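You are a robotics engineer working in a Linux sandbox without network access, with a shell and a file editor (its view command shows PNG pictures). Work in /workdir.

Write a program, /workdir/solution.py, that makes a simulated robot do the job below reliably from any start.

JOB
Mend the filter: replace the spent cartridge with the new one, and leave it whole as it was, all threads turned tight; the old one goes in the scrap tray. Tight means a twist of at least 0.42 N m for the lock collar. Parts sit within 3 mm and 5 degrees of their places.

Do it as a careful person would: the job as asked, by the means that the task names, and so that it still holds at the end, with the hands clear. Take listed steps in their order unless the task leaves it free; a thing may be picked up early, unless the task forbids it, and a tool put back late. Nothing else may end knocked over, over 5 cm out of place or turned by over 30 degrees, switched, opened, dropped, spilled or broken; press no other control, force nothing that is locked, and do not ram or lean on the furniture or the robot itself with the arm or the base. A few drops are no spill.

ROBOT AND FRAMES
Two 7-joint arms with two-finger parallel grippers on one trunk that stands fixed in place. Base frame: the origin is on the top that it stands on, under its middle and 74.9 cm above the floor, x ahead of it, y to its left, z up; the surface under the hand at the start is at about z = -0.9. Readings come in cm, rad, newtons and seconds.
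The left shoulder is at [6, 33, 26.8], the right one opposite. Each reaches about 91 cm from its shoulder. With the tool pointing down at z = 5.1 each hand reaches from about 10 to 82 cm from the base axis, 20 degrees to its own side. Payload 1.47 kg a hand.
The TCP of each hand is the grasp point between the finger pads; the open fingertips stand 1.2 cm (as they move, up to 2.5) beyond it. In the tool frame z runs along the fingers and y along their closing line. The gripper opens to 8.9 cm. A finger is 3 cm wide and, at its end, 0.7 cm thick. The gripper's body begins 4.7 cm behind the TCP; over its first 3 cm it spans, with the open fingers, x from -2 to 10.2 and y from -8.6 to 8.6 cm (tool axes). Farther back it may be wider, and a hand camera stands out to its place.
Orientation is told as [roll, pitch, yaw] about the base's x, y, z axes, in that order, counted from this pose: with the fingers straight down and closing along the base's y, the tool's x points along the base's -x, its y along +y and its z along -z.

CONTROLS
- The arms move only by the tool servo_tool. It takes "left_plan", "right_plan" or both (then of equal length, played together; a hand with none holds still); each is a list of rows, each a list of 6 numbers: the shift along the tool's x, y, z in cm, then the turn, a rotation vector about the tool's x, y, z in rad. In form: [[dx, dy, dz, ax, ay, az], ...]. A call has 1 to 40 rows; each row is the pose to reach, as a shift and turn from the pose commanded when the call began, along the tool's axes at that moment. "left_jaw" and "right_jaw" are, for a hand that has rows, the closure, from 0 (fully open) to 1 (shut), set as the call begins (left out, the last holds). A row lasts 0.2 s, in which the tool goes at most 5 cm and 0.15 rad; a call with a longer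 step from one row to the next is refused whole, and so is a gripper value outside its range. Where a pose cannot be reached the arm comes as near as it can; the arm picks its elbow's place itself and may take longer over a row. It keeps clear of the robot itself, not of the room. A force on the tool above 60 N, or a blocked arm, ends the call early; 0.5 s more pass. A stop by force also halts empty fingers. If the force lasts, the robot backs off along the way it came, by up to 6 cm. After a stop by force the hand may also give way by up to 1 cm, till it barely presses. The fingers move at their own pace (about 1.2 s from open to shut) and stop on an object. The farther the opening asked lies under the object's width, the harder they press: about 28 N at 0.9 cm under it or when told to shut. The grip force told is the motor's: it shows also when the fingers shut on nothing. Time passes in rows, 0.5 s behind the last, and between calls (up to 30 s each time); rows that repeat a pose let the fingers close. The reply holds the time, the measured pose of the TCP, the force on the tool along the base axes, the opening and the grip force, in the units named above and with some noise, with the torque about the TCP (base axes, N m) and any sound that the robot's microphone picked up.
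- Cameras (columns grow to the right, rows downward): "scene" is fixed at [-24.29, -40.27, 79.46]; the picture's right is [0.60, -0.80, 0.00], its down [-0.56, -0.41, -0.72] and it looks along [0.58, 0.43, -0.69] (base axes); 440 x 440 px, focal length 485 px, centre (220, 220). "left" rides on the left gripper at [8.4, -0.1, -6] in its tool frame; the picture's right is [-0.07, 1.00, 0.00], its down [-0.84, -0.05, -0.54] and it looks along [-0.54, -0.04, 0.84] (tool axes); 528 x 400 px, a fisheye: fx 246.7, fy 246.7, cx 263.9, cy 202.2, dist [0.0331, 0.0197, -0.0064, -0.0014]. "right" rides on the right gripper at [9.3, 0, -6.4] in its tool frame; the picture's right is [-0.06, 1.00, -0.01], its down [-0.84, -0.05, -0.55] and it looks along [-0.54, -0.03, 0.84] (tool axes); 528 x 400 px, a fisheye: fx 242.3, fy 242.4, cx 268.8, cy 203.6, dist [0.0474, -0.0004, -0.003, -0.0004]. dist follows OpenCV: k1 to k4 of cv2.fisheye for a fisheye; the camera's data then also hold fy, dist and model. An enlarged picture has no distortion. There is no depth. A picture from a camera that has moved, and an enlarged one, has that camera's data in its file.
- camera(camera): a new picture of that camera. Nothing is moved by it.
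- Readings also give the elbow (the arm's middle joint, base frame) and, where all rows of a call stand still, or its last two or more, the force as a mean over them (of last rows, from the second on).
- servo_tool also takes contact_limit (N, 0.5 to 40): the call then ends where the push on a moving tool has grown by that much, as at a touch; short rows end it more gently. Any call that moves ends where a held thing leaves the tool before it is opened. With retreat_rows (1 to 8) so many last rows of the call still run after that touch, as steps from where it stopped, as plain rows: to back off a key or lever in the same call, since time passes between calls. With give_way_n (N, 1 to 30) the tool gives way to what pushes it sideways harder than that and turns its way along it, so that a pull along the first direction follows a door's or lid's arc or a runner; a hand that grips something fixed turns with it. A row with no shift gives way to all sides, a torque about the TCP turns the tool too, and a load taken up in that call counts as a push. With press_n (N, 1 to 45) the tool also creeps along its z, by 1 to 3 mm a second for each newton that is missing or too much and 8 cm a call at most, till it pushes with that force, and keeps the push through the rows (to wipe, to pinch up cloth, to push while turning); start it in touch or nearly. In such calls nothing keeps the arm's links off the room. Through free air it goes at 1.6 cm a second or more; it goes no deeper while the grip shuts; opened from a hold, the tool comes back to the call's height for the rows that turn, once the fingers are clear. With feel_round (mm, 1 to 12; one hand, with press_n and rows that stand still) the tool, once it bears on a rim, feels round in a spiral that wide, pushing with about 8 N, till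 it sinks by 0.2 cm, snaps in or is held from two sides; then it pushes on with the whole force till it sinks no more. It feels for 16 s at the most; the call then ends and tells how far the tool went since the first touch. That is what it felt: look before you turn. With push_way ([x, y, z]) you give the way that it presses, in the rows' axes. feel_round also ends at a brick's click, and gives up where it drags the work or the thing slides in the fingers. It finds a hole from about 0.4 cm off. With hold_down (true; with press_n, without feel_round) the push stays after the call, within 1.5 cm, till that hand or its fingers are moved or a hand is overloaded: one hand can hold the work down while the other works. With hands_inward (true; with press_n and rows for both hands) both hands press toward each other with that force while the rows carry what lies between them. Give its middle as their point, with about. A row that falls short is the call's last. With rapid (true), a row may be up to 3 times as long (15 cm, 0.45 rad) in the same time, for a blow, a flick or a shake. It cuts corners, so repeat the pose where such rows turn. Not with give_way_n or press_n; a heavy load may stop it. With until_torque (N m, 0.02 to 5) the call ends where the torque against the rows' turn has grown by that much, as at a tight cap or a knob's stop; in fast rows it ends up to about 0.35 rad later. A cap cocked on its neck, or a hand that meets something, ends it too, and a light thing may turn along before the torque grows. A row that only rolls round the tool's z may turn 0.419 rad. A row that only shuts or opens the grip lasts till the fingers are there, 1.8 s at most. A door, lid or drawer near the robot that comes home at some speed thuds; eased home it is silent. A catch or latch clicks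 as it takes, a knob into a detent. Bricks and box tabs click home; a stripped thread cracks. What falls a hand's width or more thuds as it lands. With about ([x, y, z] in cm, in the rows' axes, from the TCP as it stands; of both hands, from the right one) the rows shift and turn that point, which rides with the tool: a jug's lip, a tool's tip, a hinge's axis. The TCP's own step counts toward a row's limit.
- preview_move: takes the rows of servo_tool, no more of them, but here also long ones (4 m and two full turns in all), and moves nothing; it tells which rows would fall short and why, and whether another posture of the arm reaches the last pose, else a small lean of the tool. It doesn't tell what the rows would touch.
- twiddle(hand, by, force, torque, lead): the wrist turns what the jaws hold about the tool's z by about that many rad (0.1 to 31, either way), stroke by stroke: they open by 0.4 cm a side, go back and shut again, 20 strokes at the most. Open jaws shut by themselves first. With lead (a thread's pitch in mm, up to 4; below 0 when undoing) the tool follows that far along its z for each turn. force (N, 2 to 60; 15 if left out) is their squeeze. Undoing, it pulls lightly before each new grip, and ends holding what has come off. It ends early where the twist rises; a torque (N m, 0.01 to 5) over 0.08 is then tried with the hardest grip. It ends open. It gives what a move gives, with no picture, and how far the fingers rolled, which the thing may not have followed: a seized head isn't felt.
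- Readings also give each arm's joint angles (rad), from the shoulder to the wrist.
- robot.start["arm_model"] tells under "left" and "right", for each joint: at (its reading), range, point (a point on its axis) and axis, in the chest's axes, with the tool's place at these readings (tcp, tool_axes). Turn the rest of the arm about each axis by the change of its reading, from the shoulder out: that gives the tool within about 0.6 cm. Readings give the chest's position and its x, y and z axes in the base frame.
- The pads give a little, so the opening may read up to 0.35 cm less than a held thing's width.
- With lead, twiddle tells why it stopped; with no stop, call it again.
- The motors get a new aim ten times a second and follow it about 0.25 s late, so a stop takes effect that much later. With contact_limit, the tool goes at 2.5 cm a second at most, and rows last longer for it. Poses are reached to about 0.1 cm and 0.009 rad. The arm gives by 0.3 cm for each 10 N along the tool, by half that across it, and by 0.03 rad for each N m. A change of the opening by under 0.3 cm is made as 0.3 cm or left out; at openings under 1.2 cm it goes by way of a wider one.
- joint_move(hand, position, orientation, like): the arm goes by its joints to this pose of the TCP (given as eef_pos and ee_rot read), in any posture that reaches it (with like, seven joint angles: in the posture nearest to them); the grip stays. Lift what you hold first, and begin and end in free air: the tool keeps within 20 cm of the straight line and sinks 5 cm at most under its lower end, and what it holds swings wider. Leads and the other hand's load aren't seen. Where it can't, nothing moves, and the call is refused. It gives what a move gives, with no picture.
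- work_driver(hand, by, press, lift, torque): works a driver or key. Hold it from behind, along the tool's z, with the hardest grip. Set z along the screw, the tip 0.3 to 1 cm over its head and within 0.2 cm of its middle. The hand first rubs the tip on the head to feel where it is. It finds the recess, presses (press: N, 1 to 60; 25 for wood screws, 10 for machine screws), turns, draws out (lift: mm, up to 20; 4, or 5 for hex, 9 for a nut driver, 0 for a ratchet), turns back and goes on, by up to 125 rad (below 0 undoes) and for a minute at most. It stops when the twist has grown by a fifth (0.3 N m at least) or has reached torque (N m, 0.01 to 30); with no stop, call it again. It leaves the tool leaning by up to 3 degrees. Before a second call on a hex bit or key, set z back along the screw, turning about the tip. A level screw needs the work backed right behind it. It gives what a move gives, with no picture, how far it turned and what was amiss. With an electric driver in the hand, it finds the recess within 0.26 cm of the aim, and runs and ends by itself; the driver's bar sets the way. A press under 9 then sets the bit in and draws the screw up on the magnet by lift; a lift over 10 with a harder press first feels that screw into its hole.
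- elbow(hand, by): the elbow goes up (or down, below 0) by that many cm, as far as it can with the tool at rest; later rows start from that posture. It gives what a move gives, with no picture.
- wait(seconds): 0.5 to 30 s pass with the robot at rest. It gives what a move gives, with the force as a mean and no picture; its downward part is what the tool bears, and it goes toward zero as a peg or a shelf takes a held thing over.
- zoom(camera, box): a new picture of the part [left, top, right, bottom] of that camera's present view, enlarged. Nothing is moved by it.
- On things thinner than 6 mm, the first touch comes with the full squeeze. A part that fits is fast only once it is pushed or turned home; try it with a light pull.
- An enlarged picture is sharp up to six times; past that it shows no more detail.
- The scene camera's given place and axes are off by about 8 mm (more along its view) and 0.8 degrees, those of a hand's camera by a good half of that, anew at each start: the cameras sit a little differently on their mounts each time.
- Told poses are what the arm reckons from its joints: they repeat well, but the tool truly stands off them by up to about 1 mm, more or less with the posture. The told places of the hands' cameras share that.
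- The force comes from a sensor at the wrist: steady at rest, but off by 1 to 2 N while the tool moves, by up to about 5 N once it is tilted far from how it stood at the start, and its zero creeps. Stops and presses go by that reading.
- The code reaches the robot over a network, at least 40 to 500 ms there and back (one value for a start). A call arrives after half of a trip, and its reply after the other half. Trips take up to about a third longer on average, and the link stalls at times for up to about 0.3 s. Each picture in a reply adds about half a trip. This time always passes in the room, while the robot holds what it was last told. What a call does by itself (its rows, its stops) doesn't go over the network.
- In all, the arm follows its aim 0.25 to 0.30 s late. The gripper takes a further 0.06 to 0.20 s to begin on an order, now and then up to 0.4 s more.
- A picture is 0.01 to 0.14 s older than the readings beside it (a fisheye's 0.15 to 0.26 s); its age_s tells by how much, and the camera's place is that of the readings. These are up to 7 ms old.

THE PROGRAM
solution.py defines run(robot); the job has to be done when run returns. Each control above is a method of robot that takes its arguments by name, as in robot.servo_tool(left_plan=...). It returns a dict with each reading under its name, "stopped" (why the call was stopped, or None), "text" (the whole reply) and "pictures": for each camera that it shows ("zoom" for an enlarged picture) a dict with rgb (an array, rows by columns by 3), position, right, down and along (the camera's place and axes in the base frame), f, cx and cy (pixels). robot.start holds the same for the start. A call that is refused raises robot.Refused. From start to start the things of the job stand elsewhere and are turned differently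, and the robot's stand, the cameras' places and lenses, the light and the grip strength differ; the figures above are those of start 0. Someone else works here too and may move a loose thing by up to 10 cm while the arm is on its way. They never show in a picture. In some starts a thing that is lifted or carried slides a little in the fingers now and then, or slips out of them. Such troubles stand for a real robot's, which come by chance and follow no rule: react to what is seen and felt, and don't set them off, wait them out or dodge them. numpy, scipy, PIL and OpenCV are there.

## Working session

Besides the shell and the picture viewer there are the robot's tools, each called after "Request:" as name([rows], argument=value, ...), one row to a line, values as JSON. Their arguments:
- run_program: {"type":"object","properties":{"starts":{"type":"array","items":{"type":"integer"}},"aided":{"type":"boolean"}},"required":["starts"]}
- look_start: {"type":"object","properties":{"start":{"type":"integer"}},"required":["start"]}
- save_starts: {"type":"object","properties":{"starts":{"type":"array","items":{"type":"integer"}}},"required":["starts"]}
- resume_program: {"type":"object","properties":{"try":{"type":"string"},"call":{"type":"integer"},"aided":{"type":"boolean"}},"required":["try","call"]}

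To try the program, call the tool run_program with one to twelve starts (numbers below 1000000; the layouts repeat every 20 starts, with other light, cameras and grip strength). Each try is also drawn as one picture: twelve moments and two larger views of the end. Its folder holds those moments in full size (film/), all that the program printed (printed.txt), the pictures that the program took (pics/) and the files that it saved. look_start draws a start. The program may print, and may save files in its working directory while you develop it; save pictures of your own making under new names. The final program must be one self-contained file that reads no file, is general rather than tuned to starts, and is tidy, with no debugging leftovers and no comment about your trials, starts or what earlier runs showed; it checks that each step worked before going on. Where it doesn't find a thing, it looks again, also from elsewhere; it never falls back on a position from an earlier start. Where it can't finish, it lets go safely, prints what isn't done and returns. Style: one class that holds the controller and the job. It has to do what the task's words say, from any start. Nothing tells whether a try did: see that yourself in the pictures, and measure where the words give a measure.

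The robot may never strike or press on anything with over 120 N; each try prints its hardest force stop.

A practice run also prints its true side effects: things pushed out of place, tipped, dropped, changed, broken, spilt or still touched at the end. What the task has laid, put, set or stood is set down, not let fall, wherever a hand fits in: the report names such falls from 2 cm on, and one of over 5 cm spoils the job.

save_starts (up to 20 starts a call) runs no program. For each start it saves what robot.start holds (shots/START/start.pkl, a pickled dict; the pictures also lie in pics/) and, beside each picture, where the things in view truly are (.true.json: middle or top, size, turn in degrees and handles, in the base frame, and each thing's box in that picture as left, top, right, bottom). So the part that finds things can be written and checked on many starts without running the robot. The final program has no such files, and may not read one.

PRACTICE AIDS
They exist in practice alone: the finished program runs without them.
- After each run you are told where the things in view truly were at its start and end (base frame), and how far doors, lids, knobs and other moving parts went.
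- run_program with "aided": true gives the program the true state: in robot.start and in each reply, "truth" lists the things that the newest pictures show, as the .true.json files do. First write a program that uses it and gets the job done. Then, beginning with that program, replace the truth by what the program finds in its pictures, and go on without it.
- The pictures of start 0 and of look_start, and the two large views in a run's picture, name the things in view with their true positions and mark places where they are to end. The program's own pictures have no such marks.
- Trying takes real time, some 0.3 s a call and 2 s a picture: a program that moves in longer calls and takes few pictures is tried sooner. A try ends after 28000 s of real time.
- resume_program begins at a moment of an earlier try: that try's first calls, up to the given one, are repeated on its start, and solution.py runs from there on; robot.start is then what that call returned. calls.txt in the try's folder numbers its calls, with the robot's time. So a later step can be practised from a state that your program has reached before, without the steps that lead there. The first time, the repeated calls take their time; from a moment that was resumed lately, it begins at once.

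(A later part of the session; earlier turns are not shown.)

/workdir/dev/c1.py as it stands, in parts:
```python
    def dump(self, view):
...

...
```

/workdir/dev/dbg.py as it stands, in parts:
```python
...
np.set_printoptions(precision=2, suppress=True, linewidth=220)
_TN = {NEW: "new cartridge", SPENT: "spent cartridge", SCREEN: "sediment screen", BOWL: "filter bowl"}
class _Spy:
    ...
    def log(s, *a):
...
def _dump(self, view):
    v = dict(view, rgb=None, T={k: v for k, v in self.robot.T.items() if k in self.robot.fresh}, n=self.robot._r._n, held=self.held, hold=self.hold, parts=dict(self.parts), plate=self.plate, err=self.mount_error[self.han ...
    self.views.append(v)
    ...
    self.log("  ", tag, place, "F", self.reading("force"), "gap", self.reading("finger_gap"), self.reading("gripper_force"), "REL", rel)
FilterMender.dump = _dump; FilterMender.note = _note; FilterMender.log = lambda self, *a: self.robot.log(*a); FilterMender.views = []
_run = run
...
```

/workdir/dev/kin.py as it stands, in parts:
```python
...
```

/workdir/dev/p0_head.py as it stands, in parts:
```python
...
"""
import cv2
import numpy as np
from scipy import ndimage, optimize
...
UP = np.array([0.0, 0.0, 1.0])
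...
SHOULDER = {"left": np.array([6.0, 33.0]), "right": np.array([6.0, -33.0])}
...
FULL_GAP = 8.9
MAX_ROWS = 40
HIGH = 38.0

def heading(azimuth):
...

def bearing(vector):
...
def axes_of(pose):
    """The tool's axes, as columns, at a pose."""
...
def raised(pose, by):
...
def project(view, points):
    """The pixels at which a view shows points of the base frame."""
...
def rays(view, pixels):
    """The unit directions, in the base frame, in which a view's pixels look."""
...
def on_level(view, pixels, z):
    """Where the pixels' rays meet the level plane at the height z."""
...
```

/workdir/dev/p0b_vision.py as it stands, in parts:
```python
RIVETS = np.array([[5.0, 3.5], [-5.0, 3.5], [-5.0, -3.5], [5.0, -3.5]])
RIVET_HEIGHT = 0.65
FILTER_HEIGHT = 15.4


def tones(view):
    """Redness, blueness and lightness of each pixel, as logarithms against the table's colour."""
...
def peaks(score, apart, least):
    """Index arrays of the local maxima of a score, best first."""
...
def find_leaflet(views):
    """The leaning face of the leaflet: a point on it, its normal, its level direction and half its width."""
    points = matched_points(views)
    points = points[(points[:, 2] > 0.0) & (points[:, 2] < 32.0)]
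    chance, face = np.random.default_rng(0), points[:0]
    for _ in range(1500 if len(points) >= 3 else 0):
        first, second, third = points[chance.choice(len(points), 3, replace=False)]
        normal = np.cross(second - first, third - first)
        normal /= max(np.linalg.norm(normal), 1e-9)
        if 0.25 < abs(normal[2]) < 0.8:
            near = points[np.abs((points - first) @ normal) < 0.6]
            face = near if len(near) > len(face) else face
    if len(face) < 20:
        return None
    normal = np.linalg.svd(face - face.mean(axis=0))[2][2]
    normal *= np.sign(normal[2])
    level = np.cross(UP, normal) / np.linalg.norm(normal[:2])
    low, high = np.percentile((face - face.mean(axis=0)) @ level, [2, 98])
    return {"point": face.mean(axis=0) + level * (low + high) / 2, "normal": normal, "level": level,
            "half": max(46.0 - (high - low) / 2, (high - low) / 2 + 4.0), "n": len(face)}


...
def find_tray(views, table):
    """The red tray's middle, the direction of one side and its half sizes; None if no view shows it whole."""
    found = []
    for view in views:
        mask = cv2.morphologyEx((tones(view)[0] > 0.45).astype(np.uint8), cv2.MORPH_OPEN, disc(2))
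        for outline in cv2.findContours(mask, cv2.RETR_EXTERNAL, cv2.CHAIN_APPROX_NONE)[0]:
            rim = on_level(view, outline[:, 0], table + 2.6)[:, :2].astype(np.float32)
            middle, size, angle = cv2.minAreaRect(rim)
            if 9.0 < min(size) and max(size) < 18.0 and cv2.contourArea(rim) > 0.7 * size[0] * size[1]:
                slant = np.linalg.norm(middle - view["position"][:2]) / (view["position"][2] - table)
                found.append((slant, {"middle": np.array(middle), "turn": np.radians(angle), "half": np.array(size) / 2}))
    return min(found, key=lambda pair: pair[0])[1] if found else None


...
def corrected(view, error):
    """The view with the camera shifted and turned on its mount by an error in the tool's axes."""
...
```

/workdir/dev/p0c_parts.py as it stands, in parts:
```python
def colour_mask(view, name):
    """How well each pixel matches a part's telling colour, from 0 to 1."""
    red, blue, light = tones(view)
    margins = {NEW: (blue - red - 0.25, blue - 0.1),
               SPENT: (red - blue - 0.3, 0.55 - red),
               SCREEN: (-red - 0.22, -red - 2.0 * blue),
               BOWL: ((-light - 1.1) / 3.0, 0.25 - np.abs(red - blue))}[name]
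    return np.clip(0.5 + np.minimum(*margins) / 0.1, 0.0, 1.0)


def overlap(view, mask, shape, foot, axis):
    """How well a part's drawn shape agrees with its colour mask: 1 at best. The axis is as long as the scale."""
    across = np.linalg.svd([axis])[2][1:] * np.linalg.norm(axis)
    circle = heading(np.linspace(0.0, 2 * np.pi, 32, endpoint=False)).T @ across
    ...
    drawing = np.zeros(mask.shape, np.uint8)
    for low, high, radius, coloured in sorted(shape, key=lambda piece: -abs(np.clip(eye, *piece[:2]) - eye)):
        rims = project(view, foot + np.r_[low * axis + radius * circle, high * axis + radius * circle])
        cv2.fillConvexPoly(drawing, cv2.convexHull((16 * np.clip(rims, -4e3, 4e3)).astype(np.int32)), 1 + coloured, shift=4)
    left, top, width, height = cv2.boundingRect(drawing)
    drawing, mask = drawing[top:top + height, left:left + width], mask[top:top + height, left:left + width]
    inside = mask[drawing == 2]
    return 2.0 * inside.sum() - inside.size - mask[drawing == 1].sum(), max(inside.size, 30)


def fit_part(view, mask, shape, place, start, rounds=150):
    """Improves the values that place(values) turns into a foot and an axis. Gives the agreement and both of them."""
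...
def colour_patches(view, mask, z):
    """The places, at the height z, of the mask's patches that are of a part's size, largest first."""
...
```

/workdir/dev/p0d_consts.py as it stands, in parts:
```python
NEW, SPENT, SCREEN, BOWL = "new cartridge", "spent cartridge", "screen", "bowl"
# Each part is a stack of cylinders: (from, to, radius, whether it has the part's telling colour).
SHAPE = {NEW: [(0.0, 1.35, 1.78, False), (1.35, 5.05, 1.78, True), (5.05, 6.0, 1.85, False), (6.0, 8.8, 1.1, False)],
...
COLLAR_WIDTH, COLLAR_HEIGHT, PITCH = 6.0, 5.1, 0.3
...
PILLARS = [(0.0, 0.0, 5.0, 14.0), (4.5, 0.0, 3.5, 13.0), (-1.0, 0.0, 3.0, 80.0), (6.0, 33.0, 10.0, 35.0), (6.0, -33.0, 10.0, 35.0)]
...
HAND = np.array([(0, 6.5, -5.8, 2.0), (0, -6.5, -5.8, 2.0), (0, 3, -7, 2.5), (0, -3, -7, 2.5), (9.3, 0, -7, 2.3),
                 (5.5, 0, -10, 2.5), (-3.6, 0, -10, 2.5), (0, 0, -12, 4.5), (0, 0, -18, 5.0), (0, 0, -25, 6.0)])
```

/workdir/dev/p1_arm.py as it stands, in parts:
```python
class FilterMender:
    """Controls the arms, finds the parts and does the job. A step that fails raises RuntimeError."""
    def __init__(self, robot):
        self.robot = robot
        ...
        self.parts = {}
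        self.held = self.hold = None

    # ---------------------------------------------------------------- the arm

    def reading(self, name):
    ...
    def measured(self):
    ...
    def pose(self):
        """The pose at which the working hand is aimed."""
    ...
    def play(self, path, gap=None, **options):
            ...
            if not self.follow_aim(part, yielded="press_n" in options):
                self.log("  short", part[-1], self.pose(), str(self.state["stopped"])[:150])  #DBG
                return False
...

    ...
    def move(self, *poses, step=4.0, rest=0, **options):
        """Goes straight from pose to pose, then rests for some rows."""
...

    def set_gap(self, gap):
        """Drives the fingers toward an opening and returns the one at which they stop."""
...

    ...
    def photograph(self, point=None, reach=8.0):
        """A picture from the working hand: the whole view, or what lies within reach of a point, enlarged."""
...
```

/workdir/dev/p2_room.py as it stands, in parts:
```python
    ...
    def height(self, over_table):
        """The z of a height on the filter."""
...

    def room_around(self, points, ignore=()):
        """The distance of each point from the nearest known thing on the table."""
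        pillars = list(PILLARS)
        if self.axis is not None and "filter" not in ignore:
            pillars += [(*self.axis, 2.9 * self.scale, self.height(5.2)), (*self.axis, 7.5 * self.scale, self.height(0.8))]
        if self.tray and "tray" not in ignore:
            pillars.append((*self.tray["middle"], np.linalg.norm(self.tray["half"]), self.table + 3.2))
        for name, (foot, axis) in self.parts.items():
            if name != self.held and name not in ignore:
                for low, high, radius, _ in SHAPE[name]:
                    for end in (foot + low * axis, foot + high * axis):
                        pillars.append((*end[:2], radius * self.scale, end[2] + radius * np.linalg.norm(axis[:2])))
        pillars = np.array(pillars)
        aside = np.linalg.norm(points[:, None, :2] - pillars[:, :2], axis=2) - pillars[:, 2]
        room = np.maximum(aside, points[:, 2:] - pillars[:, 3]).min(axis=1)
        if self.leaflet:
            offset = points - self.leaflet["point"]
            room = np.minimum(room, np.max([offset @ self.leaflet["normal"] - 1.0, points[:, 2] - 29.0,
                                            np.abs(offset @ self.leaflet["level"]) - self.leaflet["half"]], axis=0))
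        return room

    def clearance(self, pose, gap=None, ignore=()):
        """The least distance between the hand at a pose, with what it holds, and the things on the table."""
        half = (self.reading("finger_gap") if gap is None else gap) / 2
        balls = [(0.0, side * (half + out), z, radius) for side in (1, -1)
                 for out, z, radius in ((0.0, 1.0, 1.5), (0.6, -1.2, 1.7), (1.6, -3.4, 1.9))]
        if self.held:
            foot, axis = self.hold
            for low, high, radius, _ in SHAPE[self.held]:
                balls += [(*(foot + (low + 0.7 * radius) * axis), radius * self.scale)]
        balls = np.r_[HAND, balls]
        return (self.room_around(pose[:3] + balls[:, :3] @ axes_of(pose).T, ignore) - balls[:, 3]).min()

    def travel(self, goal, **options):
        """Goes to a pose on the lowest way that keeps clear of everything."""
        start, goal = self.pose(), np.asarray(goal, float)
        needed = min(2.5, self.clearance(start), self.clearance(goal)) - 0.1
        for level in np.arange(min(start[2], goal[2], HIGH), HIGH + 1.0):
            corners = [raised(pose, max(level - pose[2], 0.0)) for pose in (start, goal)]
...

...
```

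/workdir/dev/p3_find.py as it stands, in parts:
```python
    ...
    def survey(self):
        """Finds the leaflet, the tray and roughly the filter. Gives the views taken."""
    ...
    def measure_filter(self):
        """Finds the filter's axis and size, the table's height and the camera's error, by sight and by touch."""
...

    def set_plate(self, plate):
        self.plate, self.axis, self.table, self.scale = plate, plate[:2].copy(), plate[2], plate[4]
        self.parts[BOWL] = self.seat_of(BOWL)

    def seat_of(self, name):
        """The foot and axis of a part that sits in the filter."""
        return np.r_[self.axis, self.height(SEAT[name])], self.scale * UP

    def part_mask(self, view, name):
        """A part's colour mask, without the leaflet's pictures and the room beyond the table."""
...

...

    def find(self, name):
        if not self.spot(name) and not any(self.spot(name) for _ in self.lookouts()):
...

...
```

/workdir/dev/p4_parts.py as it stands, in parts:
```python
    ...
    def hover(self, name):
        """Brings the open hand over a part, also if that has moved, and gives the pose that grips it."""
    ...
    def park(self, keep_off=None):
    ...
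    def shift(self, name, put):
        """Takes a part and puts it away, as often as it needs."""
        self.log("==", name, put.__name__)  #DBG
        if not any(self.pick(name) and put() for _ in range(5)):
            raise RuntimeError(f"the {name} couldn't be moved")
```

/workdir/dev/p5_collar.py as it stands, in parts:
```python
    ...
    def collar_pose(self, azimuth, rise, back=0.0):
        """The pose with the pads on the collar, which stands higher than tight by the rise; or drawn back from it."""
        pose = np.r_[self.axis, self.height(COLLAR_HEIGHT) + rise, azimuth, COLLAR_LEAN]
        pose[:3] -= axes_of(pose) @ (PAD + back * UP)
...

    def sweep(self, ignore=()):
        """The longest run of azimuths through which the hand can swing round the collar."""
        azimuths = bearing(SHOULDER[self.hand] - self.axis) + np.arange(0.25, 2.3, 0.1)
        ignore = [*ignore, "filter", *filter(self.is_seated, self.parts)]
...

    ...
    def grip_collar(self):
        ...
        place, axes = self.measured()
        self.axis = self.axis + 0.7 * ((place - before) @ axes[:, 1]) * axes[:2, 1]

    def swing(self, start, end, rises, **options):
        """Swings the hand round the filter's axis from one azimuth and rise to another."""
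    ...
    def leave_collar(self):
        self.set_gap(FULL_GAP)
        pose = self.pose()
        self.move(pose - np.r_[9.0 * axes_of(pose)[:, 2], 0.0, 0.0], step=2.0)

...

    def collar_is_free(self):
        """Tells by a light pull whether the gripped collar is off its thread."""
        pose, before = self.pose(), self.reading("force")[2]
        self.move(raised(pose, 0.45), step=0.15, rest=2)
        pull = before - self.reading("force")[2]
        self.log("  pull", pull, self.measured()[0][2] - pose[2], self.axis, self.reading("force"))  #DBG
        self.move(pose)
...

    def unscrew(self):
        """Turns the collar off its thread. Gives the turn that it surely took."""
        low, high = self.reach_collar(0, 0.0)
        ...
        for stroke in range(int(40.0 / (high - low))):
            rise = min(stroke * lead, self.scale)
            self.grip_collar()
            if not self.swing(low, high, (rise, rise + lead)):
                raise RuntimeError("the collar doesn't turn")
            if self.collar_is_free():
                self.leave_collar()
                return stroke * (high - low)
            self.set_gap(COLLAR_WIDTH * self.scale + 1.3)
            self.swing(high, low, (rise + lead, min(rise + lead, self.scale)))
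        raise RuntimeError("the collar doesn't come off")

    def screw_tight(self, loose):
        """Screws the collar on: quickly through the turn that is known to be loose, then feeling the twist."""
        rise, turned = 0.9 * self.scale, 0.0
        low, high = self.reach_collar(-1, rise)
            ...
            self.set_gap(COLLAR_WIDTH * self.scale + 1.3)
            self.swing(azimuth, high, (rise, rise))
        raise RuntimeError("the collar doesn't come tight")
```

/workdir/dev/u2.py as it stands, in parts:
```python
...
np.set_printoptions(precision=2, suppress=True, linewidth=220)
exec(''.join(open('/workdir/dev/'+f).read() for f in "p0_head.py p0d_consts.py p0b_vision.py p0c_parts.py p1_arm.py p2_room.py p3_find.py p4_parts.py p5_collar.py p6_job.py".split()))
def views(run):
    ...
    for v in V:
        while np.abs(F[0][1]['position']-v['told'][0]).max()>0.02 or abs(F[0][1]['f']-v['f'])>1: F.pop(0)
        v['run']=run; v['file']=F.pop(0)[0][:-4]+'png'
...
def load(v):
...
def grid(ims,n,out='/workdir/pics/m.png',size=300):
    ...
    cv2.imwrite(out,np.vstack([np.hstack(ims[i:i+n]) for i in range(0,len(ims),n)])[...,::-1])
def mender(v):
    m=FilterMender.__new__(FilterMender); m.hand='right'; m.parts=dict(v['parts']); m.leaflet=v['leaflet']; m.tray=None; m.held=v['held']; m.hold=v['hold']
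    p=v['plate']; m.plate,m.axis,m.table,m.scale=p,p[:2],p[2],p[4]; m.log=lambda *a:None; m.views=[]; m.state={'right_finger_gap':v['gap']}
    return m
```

View /workdir/pics/m.png

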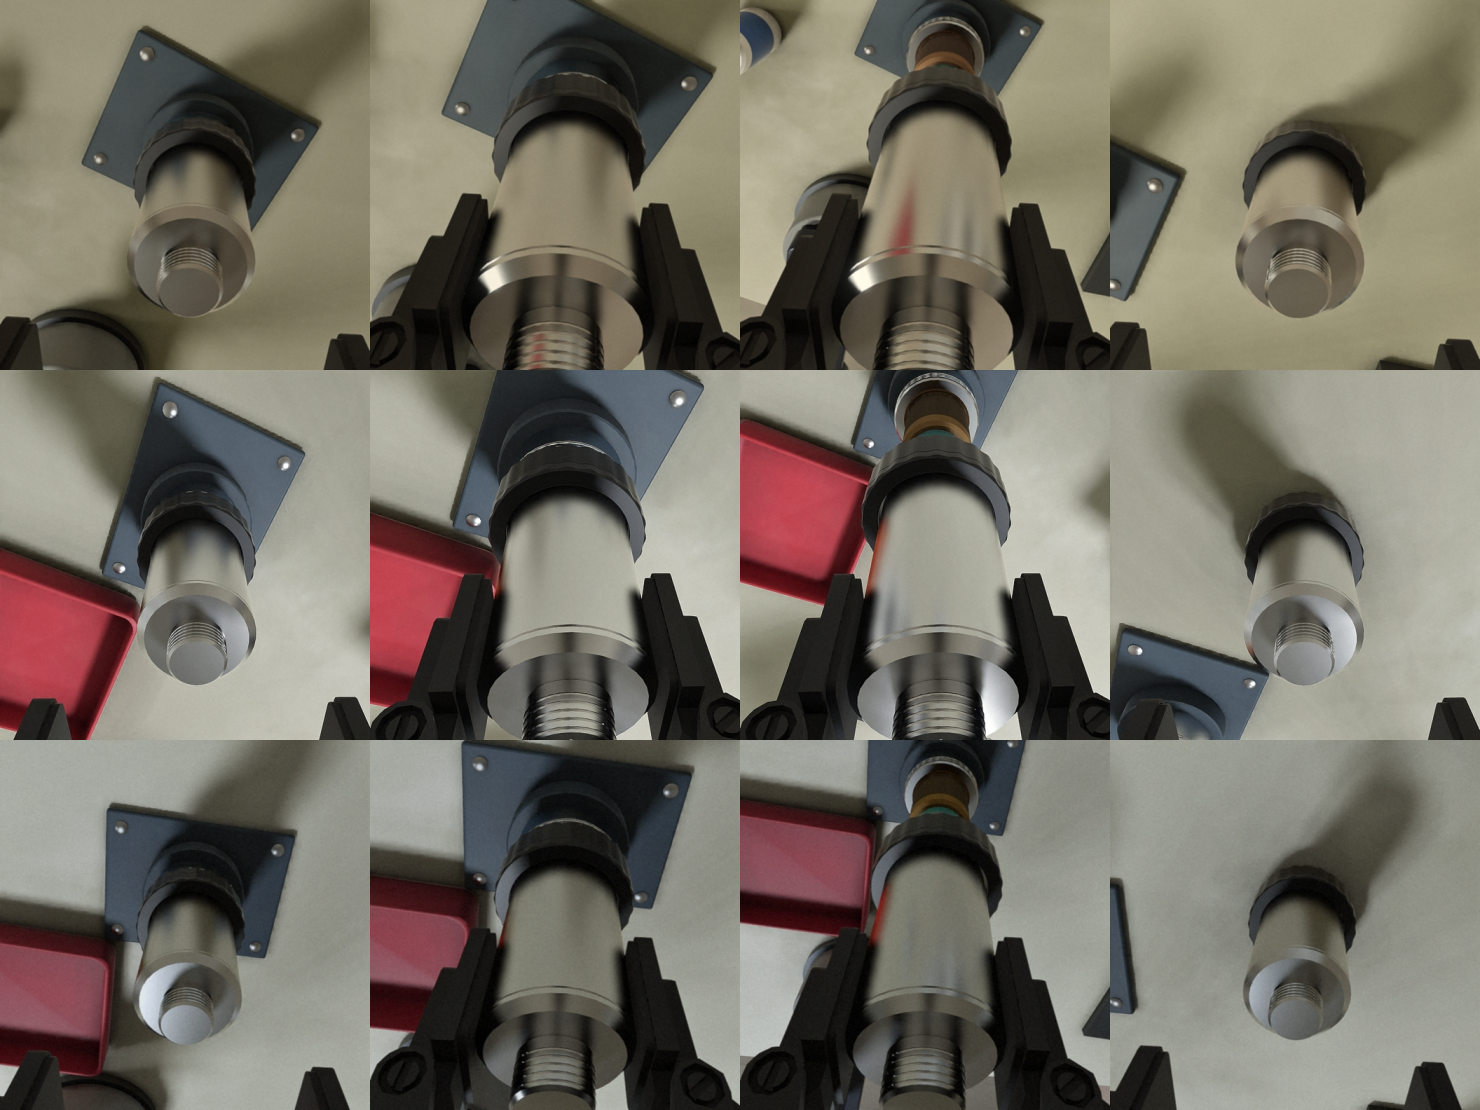

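```bash
cd /workdir; cat > dev/t4.py <<'E'
exec(open('/workdir/dev/u2.py').read())
TN = {NEW: "new cartridge", SPENT: "spent cartridge", SCREEN: "sediment screen", BOWL: "filter bowl"}
def grads(v,s):
    L=cv2.GaussianBlur(np.log(v['rgb'].astype(np.float32)+20),(0,0),s)
    return cv2.Sobel(L,-1,1,0)*s/8,cv2.Sobel(L,-1,0,1)*s/8
def ring(v,G,foot,ax,h,r,span):
    k=np.linalg.norm(ax); a=bearing(v['position']-foot)+np.linspace(-span,span,41)
    px=project(v,foot+h*ax+r*k*np.c_[heading(a).T,0*a]); t=np.gradient(px,axis=0); t/=np.linalg.norm(t,axis=1)[:,None]
    gx,gy=[cv2.remap(g,px[None].astype(np.float32),None,cv2.INTER_LINEAR)[0] for g in G]
    n=np.linalg.norm(gx*t[:,1:]-gy*t[:,:1],axis=1); al=np.linalg.norm(gx*t[:,:1]+gy*t[:,1:],axis=1)
    return np.mean((n-2*al).clip(0)/(n+0.05))
ims=[]
for name in (BOWL,NEW,SCREEN):
  for run in ('016_start40','016_start45','016_start42'):
    V=views(run); idx=[i for i,v in enumerate(V) if v['held']==name]; j=[i for i in idx if i+1 not in idx][0]
    H=np.arange(10.6,-0.3,-0.04); R=np.arange(0.5,3.3,0.04); acc=0
    for i in (j,j+1):
        v=load(V[i]); G=grads(v,1.2); t=v['T'][TN[name]]; foot=np.r_[t['centre'][:2],v['plate'][2]]; ax=UP*v['plate'][4]
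        acc=acc+np.array([[ring(v,G,foot,ax,h,r,1.3) for r in R] for h in H])/2
    rows,cols=peaks(acc,5,0.42)
    print(name,run,sorted([(round(H[a],2),round(R[b],2),round(acc[a,b],2)) for a,b in zip(rows,cols)][:12]).__repr__().replace('np.float64',''))
    ims.append(acc)
cv2.imwrite('/workdir/pics/m.png',cv2.resize((np.hstack(ims)*300).clip(0,255).astype(np.uint8),None,fx=2,fy=2))
E
python3 dev/t4.py
```

```text
bowl 016_start40 [((1.6), (2.22), (0.56)), ((1.84), (2.94), (0.59)), ((2.4), (2.14), (0.59)), ((8.68), (1.98), (0.54))]
bowl 016_start45 [((1.88), (2.26), (0.45)), ((1.92), (2.9), (0.56)), ((2.68), (2.18), (0.58))]
bowl 016_start42 [((2.28), (1.98), (0.49)), ((3.16), (2.46), (0.44))]
new cartridge 016_start40 [((-0.04), (1.86), (0.59)), ((1.2), (1.82), (0.68)), ((4.84), (1.82), (0.61)), ((5.8), (0.78), (0.49)), ((6.32), (0.98), (0.56)), ((6.68), (1.02), (0.57)), ((8.6), (0.86), (0.46))]
new cartridge 016_start45 [((0.44), (3.26), (0.46)), ((2.36), (3.26), (0.5)), ((3.88), (2.66), (0.56)), ((4.8), (2.5), (0.64)), ((5.12), (2.02), (0.61)), ((5.16), (2.54), (0.66)), ((9.12), (1.86), (0.6)), ((10.0), (0.82), (0.53)), ((10.2), (1.7), (0.47)), ((10.52), (1.02), (0.53))]
new cartridge 016_start42 [((0.28), (1.86), (0.5)), ((1.52), (1.82), (0.71)), ((5.12), (1.82), (0.59)), ((6.12), (0.9), (0.48)), ((6.16), (1.62), (0.49)), ((6.6), (1.02), (0.62)), ((8.76), (0.82), (0.72))]
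screen 016_start40 [((-0.12), (1.46), (0.48)), ((0.52), (1.38), (0.48)), ((2.88), (1.34), (0.49))]
screen 016_start45 [((-0.16), (1.46), (0.46)), ((0.52), (1.38), (0.47)), ((2.84), (1.34), (0.64))]
screen 016_start42 [((-0.24), (1.34), (0.47)), ((2.8), (1.26), (0.65))]
```

View /workdir/pics/m.png

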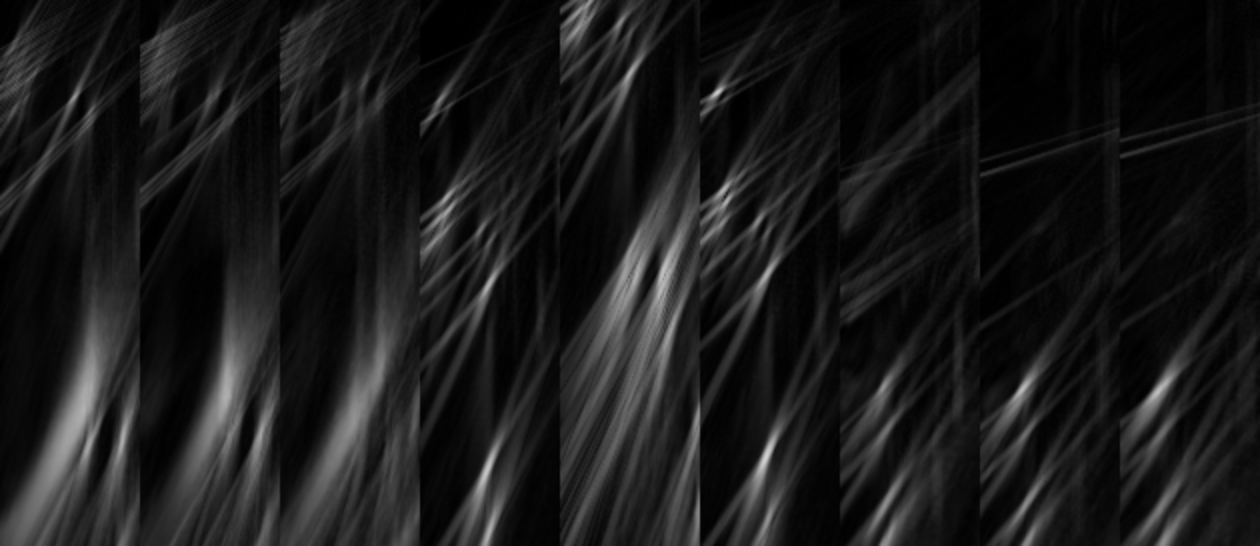

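```bash
cd /workdir; cat > dev/ed.py <<'E'
def ed(f,*pairs):
    p='/workdir/dev/'+f; s=open(p).read()
    for a,b in zip(pairs[::2],pairs[1::2]):
        assert s.count(a)==1,(f,s.count(a),a)
        s=s.replace(a,b)
    open(p,'w').write(s)
def block(f,start,end,new):
    p='/workdir/dev/'+f; s=open(p).read(); i=s.index(start); j=s.index(end,i+1) if end else len(s)
    open(p,'w').write(s[:i]+new+s[j:])
E
python3 - <<'E'
exec(open('/workdir/dev/ed.py').read())
block('p0d_consts.py','# Each part is','SEAT =','''# Each part is a stack of cylinders: (from, to, radius, whether it shows the part's telling colour).
EITHER, PLAIN, COLOURED = 0, 1, 2
SHAPE = {NEW: [(0.0, 1.35, 1.82, PLAIN), (1.35, 5.0, 1.78, COLOURED), (5.0, 5.9, 1.82, PLAIN), (5.9, 8.8, 1.0, PLAIN)],
         SPENT: [(0.0, 5.9, 1.82, COLOURED), (5.9, 8.8, 1.0, COLOURED)],
         SCREEN: [(0.0, 0.65, 1.42, COLOURED), (0.65, 2.2, 1.42, PLAIN), (2.2, 3.0, 1.42, COLOURED)],
         BOWL: [(0.0, 1.9, 2.95, EITHER), (1.9, 2.0, 2.95, COLOURED), (2.0, 2.55, 2.25, COLOURED),
                (2.55, 8.4, 2.25, PLAIN), (8.4, 10.2, 0.95, EITHER)]}
''')
ed('p0c_parts.py','for low, high, radius, coloured in','for low, high, radius, colour in','1 + coloured, shift','colour, shift','mask[drawing == 2]','mask[drawing == COLOURED]','mask[drawing == 1]','mask[drawing == PLAIN]',
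 'BOWL: ((-light - 1.1) / 3.0, 0.25 - np.abs(red - blue))','BOWL: ((-light - 1.0) / 3.0, 0.3 - red + blue)')
block('p2_room.py','    def room_around','    def travel','''    def room_around(self, points, ignore=()):
        """The distance of each point from the nearest known thing on the table."""
        pillars = list(PILLARS)
        if self.plate and "filter" not in ignore:
            pillars += [(*self.axis, 2.7 * self.scale, self.height(5.2)), (*self.axis, 3.5 * self.scale, self.height(2.0))]
        for name, (foot, axis) in self.parts.items():
            if name != self.held and name not in ignore:
                for low, high, radius, _ in SHAPE[name]:
                    for end in (foot + low * axis, foot + high * axis):
                        pillars.append((*end[:2], radius * self.scale, end[2] + radius * np.linalg.norm(axis[:2])))
        pillars = np.array(pillars)
        aside = np.linalg.norm(points[:, None, :2] - pillars[:, :2], axis=2) - pillars[:, 2]
        room = np.maximum(aside, points[:, 2:] - pillars[:, 3]).min(axis=1)
        for name, box in (("filter", self.plate), ("tray", self.tray)):
            if box and name not in ignore:
                offset = (points[:, :2] - box["middle"]) @ np.c_[heading(box["turn"]), heading(box["turn"] + np.pi / 2)]
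                room = np.minimum(room, np.maximum((np.abs(offset) - box["half"]).max(axis=1), points[:, 2] - box["top"]))
        if self.leaflet:
            offset = points - self.leaflet["point"]
            room = np.minimum(room, np.max([offset @ self.leaflet["normal"] - 1.0, points[:, 2] - 29.0,
                                            np.abs(offset @ self.leaflet["level"]) - self.leaflet["half"]], axis=0))
        return room

    def finger_balls(self, gap=None):
        half = (self.reading("finger_gap") if gap is None else gap) / 2
        return [(0.0, side * (half + out), z, radius) for side in (1, -1)
                for out, z, radius in ((0.0, 1.0, 1.5), (0.6, -1.2, 1.7), (1.6, -3.4, 1.9))]

    def clearance(self, pose, gap=None, ignore=()):
        """The least distance between the hand at a pose, with what it holds, and the things on the table."""
        balls = self.finger_balls(gap)
        if self.held:
            foot, axis = self.hold
            balls += [(*(foot + (low + 0.7 * radius) * axis), radius * self.scale) for low, _, radius, _ in SHAPE[self.held]]
        balls = np.r_[HAND, balls]
        return (self.room_around(pose[:3] + balls[:, :3] @ axes_of(pose).T, ignore) - balls[:, 3]).min()

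''')
ed('p2_room.py','''        start, goal = self.pose(), np.asarray(goal, float)
''','''        self.raise_elbow()
        start, goal = self.pose(), np.asarray(goal, float)
''')
ed('p1_arm.py','''    def set_gap(''','''    def raise_elbow(self):
        """Brings the elbow back up if it has swung out, which keeps the forearm clear of the table's things."""
        place, axes = self.measured()
        forward = bearing(place[:2] - WRIST * axes[:2, 2] - SHOULDER[self.hand])
        out = (self.reading("elbow")[:2] - SHOULDER[self.hand]) @ heading(forward + np.pi / 2)
        if abs(out) > 7.0:
            with contextlib.suppress(self.robot.Refused):
                self.state.update(self.robot.elbow(hand=self.hand, by=30.0))
                self.log("  elbow", out, self.reading("elbow"), self.reading("joint angles"), self.measured()[0] - place, self.state["stopped"])  #DBG

    def set_gap(''')
ed('p0_head.py','import cv2\n','import contextlib\n\nimport cv2\n','MAX_ROWS = 40\n','WRIST = 24.7\nMAX_ROWS = 40\n')
ed('p0b_vision.py','''found.append((slant, {"middle": np.array(middle), "turn": np.radians(angle), "half": np.array(size) / 2}))''','''found.append((slant, {"middle": np.array(middle), "turn": np.radians(angle), "half": np.array(size) / 2,
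                                      "top": table + 3.2}))''',', "n": len(face)}','}')
block('p3_find.py','    def set_plate','    def seat_of','''    def set_plate(self, plate):
        self.fitted = plate  #DBG
        self.axis, self.table, self.scale = plate[:2], plate[2], plate[4]
        self.plate = {"middle": self.axis, "turn": plate[3], "half": PLATE_HALF * self.scale, "top": self.height(RIVET_HEIGHT)}
        self.parts[BOWL] = self.seat_of(BOWL)

''')
ed('p0b_vision.py','RIVET_HEIGHT = 0.65\n','RIVET_HEIGHT = 0.65\nPLATE_HALF = np.array([6.0, 4.5])\n')
block('p3_find.py','    def part_mask','    def find(','''    def open_table(self, view, name):
        """Which pixels show the table where a part may stand, and not the fingers, other things or the room."""
        rows, columns = view["rgb"].shape[:2]
        pixels = np.dstack(np.meshgrid(np.arange(2, columns, 4), np.arange(2, rows, 4)))
        flat = pixels.reshape(-1, 2)
        free = np.linalg.norm(on_level(view, flat, self.table)[:, :2] - self.axis, axis=1) < 55.0
        for z in (0.0, 2.0, 4.0, 7.0, 10.0, 13.0):
            free &= self.room_around(on_level(view, flat, self.table + z), [name, "tray"]) > 0.5
        place, axes = view["tool"]
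        for *middle, radius in self.finger_balls():
            free &= np.linalg.norm(np.cross(rays(view, flat), place + axes @ middle - view["position"]), axis=1) > radius + 0.5
        return cv2.resize(free.reshape(pixels.shape[:2]).astype(np.float32), (columns, rows))

    def fit_loose(self, view, name, guesses=()):
        """The best match in a view for a part on the table: its agreement, foot and axis."""
        mask, free = colour_mask(view, name), self.open_table(view, name)
        places = [*guesses, *colour_patches(view, mask * free, self.height(2.5))]
        mask = np.minimum(mask, 0.65 + free)
        fits = [fit_part(view, mask, SHAPE[name], lambda xy: (np.r_[xy, self.table], self.scale * UP), place[:2])
                for place in places]
        fits = [fit for fit in fits if self.room_around(fit[1][None], [*SHAPE, "tray"])[0] > 0.5]
        best = max(fits, key=lambda fit: fit[0], default=(-1.0, None, None))
        self.log("  fit", name, len(self.views) - 1, *best)  #DBG
        return best

    def spot(self, name):
        """Looks for a loose part from where the hand is: where it was last, then all around."""
        def confirm(foot, axis):
            agreement, *place = self.fit_loose(self.photograph(foot + 2.5 * axis), name, [foot])
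            if agreement > 0.45:
                self.parts[name] = tuple(place)
            return agreement > 0.45

        if name in self.parts and confirm(*self.parts[name]):
            return True
        agreement, *place = self.fit_loose(self.photograph(), name)
        return agreement > 0.1 and confirm(*place)

''')
ed('p5_collar.py','pose = np.r_[self.axis, self.height(COLLAR_HEIGHT)','pose = np.r_[self.axis + self.collar_offset, self.height(COLLAR_HEIGHT)',
 'self.axis = self.axis + 0.7 * ((place - before)','self.collar_offset += 0.5 * ((place - before)',
 'np.arange(0.25, 2.3, 0.1)','np.arange(0.55, 2.8, 0.1)',
 '''    def collar_is_free(self):''','''    def collar_is_free(self, unloaded):''',
 'pose, before = self.pose(), self.reading("force")[2]','pose = self.pose()','raised(pose, 0.45), step=0.15','raised(pose, 0.4), step=0.2','pull = before - ','pull = unloaded - ','self.axis, self.reading("force"))  #DBG','self.collar_offset, self.reading("force"), self.reading("joint angles"))  #DBG',
 '''            rise = min(stroke * lead, self.scale)
''','''            rise, unloaded = min(stroke * lead, self.scale), self.reading("force")[2]
''','self.collar_is_free():','self.collar_is_free(unloaded):',
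 '''min(rise + lead, self.scale)))
''','''min(rise + lead, self.scale)))
            self.raise_elbow()
''','''            self.swing(azimuth, high, (rise, rise))
''','''            self.swing(azimuth, high, (rise, rise))
            self.raise_elbow()
''')
ed('p1_arm.py','''        self.held = self.hold = None
''','''        self.held = self.hold = None
        self.collar_offset, self.loose_turn = np.zeros(2), 0.0
''')
ed('p5_collar.py','Turns the collar off its thread. Gives the turn that it surely took.','Turns the collar off its thread, and notes the turn that this surely took.','''                return stroke * (high - low)
''','''                self.loose_turn = stroke * (high - low)
                return
''','def screw_tight(self, loose):','def screw_tight(self):','rise, turned = 0.9 * self.scale, 0.0','rise, turned, loose = 0.9 * self.scale, 0.0, self.loose_turn')
block('p6_job.py','    def mend',None,'''    def look_around(self):
        views = self.survey()
        self.measure_filter()
        fits = [self.fit_loose(corrected(view, self.mount_error[self.hand]), NEW) for view in views]
        agreement, *place = max(fits, key=lambda fit: fit[0])
        if agreement > 0.3:
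            self.parts[NEW] = tuple(place)
        else:
            self.find(NEW)

    def make_room(self):
        """Stands the new cartridge elsewhere if it is in the way of the hand that turns the collar."""
        self.hover(NEW)
        if len(self.sweep()) < min(13, len(self.sweep([NEW]))):
            self.shift(NEW, lambda: self.park(self.sweep([NEW])))

    def take_bowl_off(self):
        self.parts[SPENT], self.parts[SCREEN] = self.seat_of(SPENT), self.seat_of(SCREEN)
        self.shift(BOWL, self.park)

    def withdraw(self):
        self.move(raised(self.pose(), max(30.0 - self.pose()[2], 0.0)))
        self.photograph()  #DBG

    def mend(self):
        steps = [("get the hands ready", self.get_ready),
                 ("find the filter and the new cartridge", self.look_around),
                 ("make room round the filter", self.make_room),
                 ("unscrew the lock collar", self.unscrew),
                 ("take the bowl off", self.take_bowl_off),
                 ("take the screen off", lambda: self.shift(SCREEN, self.park)),
                 ("put the spent cartridge in the scrap tray", lambda: self.shift(SPENT, self.scrap)),
                 ("put the new cartridge in", lambda: self.shift(NEW, self.insert)),
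                 ("put the screen back", lambda: self.shift(SCREEN, self.insert)),
                 ("put the bowl back", lambda: self.shift(BOWL, self.insert)),
                 ("screw the lock collar tight", self.screw_tight)]
        steps = self.resume(steps)  #DBG
        try:
            while steps:
                self.checkpoint(steps)  #DBG
                steps[0][1]()
                steps.pop(0)
        except RuntimeError as error:
            print(f"Stopped: {error}. Not done: {'; '.join(words for words, _ in steps)}.")
        self.withdraw()


def run(robot):
    FilterMender(robot).mend()
''')
ed('p4_parts.py','''        self.log("==", name, put.__name__)  #DBG
''','')
ed('dbg.py','plate=self.plate,','plate=getattr(self, "fitted", None), tray=self.tray,','FilterMender.dump = _dump;','''def _checkpoint(self, steps):
    self.log("==", len(steps), steps[0][0], "call", self.robot._r._n - 1)
    _pk.dump({k: v for k, v in self.__dict__.items() if k != "robot"}, open(f"state{len(steps)}.pkl", "wb"))
def _resume(self, steps):
    if not _RESUME: return steps
    self.__dict__.update(_pk.load(open(f"/workdir/runs/{_RESUME[0]}/state{_RESUME[1]}.pkl", "rb")))
    return steps[-int(_RESUME[1]):]
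if _RESUME:
    def _init(self, robot): self.robot = robot
    FilterMender.__init__ = _init
FilterMender.checkpoint = _checkpoint; FilterMender.resume = _resume
FilterMender.dump = _dump;''')
ed('p1_arm.py','''str(self.state["stopped"])[:150])''','''str(self.state["stopped"]).replace("the force on the tool changed by as much as was asked", "TOUCH|").split("|")[0][:250])''')
ed('u2.py',"m.tray=None;","m.tray=v.get('tray');","m.plate,m.axis,m.table,m.scale=p,p[:2],p[2],p[4];","m.set_plate(p); m.parts=dict(v['parts']);")
E
cat > dev/build.sh <<'E'
#!/bin/bash
# build.sh [final | RUN STEPSLEFT]
cd /workdir/dev
P="p0_head.py p0d_consts.py p0b_vision.py p0c_parts.py p1_arm.py p2_room.py p3_find.py p4_parts.py p5_collar.py p6_job.py"
if [ "$1" = final ]; then cat $P | grep -v '#DBG' > ../solution.py; else (cat $P; echo "_RESUME='$1 $2'.split()"; cat dbg.py $EXTRA) > ../solution.py; fi
python3 ../solution.py && wc -l ../solution.py
E
dev/build.sh; cat > dev/t5.py <<'E'
exec(open('/workdir/dev/u2.py').read())
import time
TN = {NEW: "new cartridge", SPENT: "spent cartridge", SCREEN: "sediment screen", BOWL: "filter bowl"}
for run in sys.argv[1:]:
    V=views(run)
    for i,v in enumerate(V):
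        if v['held'] or v['plate'] is None: continue
        w=load(v); m=mender(v)
        for name in (NEW,SCREEN,BOWL):
            t=v['T'].get(TN[name]); 
            there=t is not None and abs(t['foot_top_z'][0]-m.table)<0.3
            t0=time.time(); q,f,a=m.fit_loose(w,name)
            near=there and np.all(np.abs(project(w,t['centre'])[0]-264)<150)
            if near or q>0.25: print(run,i,v.get('model','')[:4],name,round(q,2),(np.r_[f[:2]-t['centre'][:2],0]@v['tool'][1])[:2] if there and f is not None else ('FALSE',f),round(time.time()-t0,1))
E
python3 dev/t5.py 016_start40 016_start41 016_start45 016_start42
```

```text
947 ../solution.py
016_start40 9  new cartridge 0.64 [0.01 0.08] 0.1
016_start40 10  new cartridge 0.64 [0.01 0.06] 0.1
016_start40 16  new cartridge 0.62 [0.1  0.07] 0.1
016_start40 23  bowl -0.57 [1.34 5.12] 0.1
016_start40 24  new cartridge 0.82 [0.03 0.03] 0.1
016_start40 30  screen 0.82 [0.08 0.05] 0.1
016_start40 41  new cartridge 0.86 [0.05 0.07] 0.1
016_start40 49  new cartridge 0.82 ('FALSE', array([11.86, -6.95, -1.01])) 0.1
016_start40 49  screen 0.81 [0.1  0.04] 0.1
016_start40 57  bowl -1.0 ('FALSE', None) 0.1
016_start40 60  new cartridge 0.36 ('FALSE', array([-11.15,  -1.71,  -1.01])) 0.1
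016_start40 61 fish bowl 0.55 [ 0.01 -0.22] 0.1
016_start40 64 fish bowl 0.3 [32.69 67.11] 0.1
016_start40 66  bowl 0.88 [36.04 -9.02] 0.1
016_start41 11  new cartridge 0.94 [-0.09  0.01] 0.1
016_start41 12  new cartridge 0.8 [-0.12 -0.  ] 0.1
016_start41 13  new cartridge 0.98 [-0.12 -0.03] 0.1
016_start41 13  bowl 0.94 ('FALSE', array([26.2 , -6.58, -0.34])) 0.1
016_start41 14  new cartridge 0.8 [-0.07 -0.02] 0.1
016_start41 15  new cartridge 0.98 [-0.13  0.  ] 0.1
016_start41 15  bowl 0.93 ('FALSE', array([26.15, -6.67, -0.34])) 0.1
016_start45 9  new cartridge 0.91 [-0.02  0.11] 0.1
016_start45 16  bowl 0.29 [-0.25  0.05] 0.1
016_start45 23  screen 0.73 [0.1  0.03] 0.1
016_start45 23  bowl 0.76 [-0.5  -1.53] 0.1
016_start45 34  new cartridge 0.85 [-0.06  0.05] 0.1
016_start45 42  screen 0.72 [0.09 0.  ] 0.1
016_start45 42  bowl 0.72 [-0.52 -1.47] 0.1
016_start45 50  bowl 0.33 [-0.3   0.09] 0.1
016_start45 52  bowl 0.77 [-41.61   2.07] 0.1
016_start45 55 fish bowl 0.59 [-0.14  0.03] 0.1
016_start45 56  bowl 0.86 [-0.14  0.11] 0.1
016_start45 57  bowl 0.82 [-0.14  0.05] 0.1
016_start42 9  new cartridge 0.82 [-0.1   0.08] 0.1
016_start42 10  new cartridge 0.8 [-0.09  0.11] 0.1
016_start42 16  new cartridge 0.79 [-0.05  0.01] 0.1
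016_start42 23  bowl 0.3 [-0.17  0.24] 0.1
016_start42 24  screen 0.67 ('FALSE', array([14.79, -5.34, -0.83])) 0.1
016_start42 24  bowl 0.49 [-53.3  -13.57] 0.1
016_start42 30  screen 0.82 [0.01 0.09] 0.1
016_start42 41  new cartridge 0.94 [-0.03  0.07] 0.1
016_start42 49  screen -1.0 ('FALSE', None) 0.1
016_start42 50 fish screen -1.0 ('FALSE', None) 0.1
016_start42 50 fish bowl 0.93 [53.79  8.18] 0.1
016_start42 51  screen 0.95 [ 0.05 -0.35] 0.1
016_start42 52  screen 0.89 [-0.27  0.01] 0.1
016_start42 53  screen 0.91 [-0.34  0.02] 0.1
016_start42 54  screen 0.88 [-0.27 -0.01] 0.1
016_start42 55  screen 0.9 [-0.28  0.01] 0.1
016_start42 56  screen 0.91 [-0.29  0.01] 0.1
```

```bash
cd /workdir; python3 - <<'E'
exec(open('/workdir/dev/u2.py').read())
ims=[]
for run,i in (('016_start40',23),('016_start45',16),('016_start42',23),('016_start41',13)):
    v=views(run)[i]; w=load(v); m=mender(v); r,b,l=tones(w)
    ims+=[w['rgb'],colour_mask(w,BOWL)*0.7+0.3*(1-m.open_table(w,BOWL)),(-l/2).clip(0,1),(b-r)+0.5]
grid(ims,4,size=320)
E
```

```text
(no output)
```

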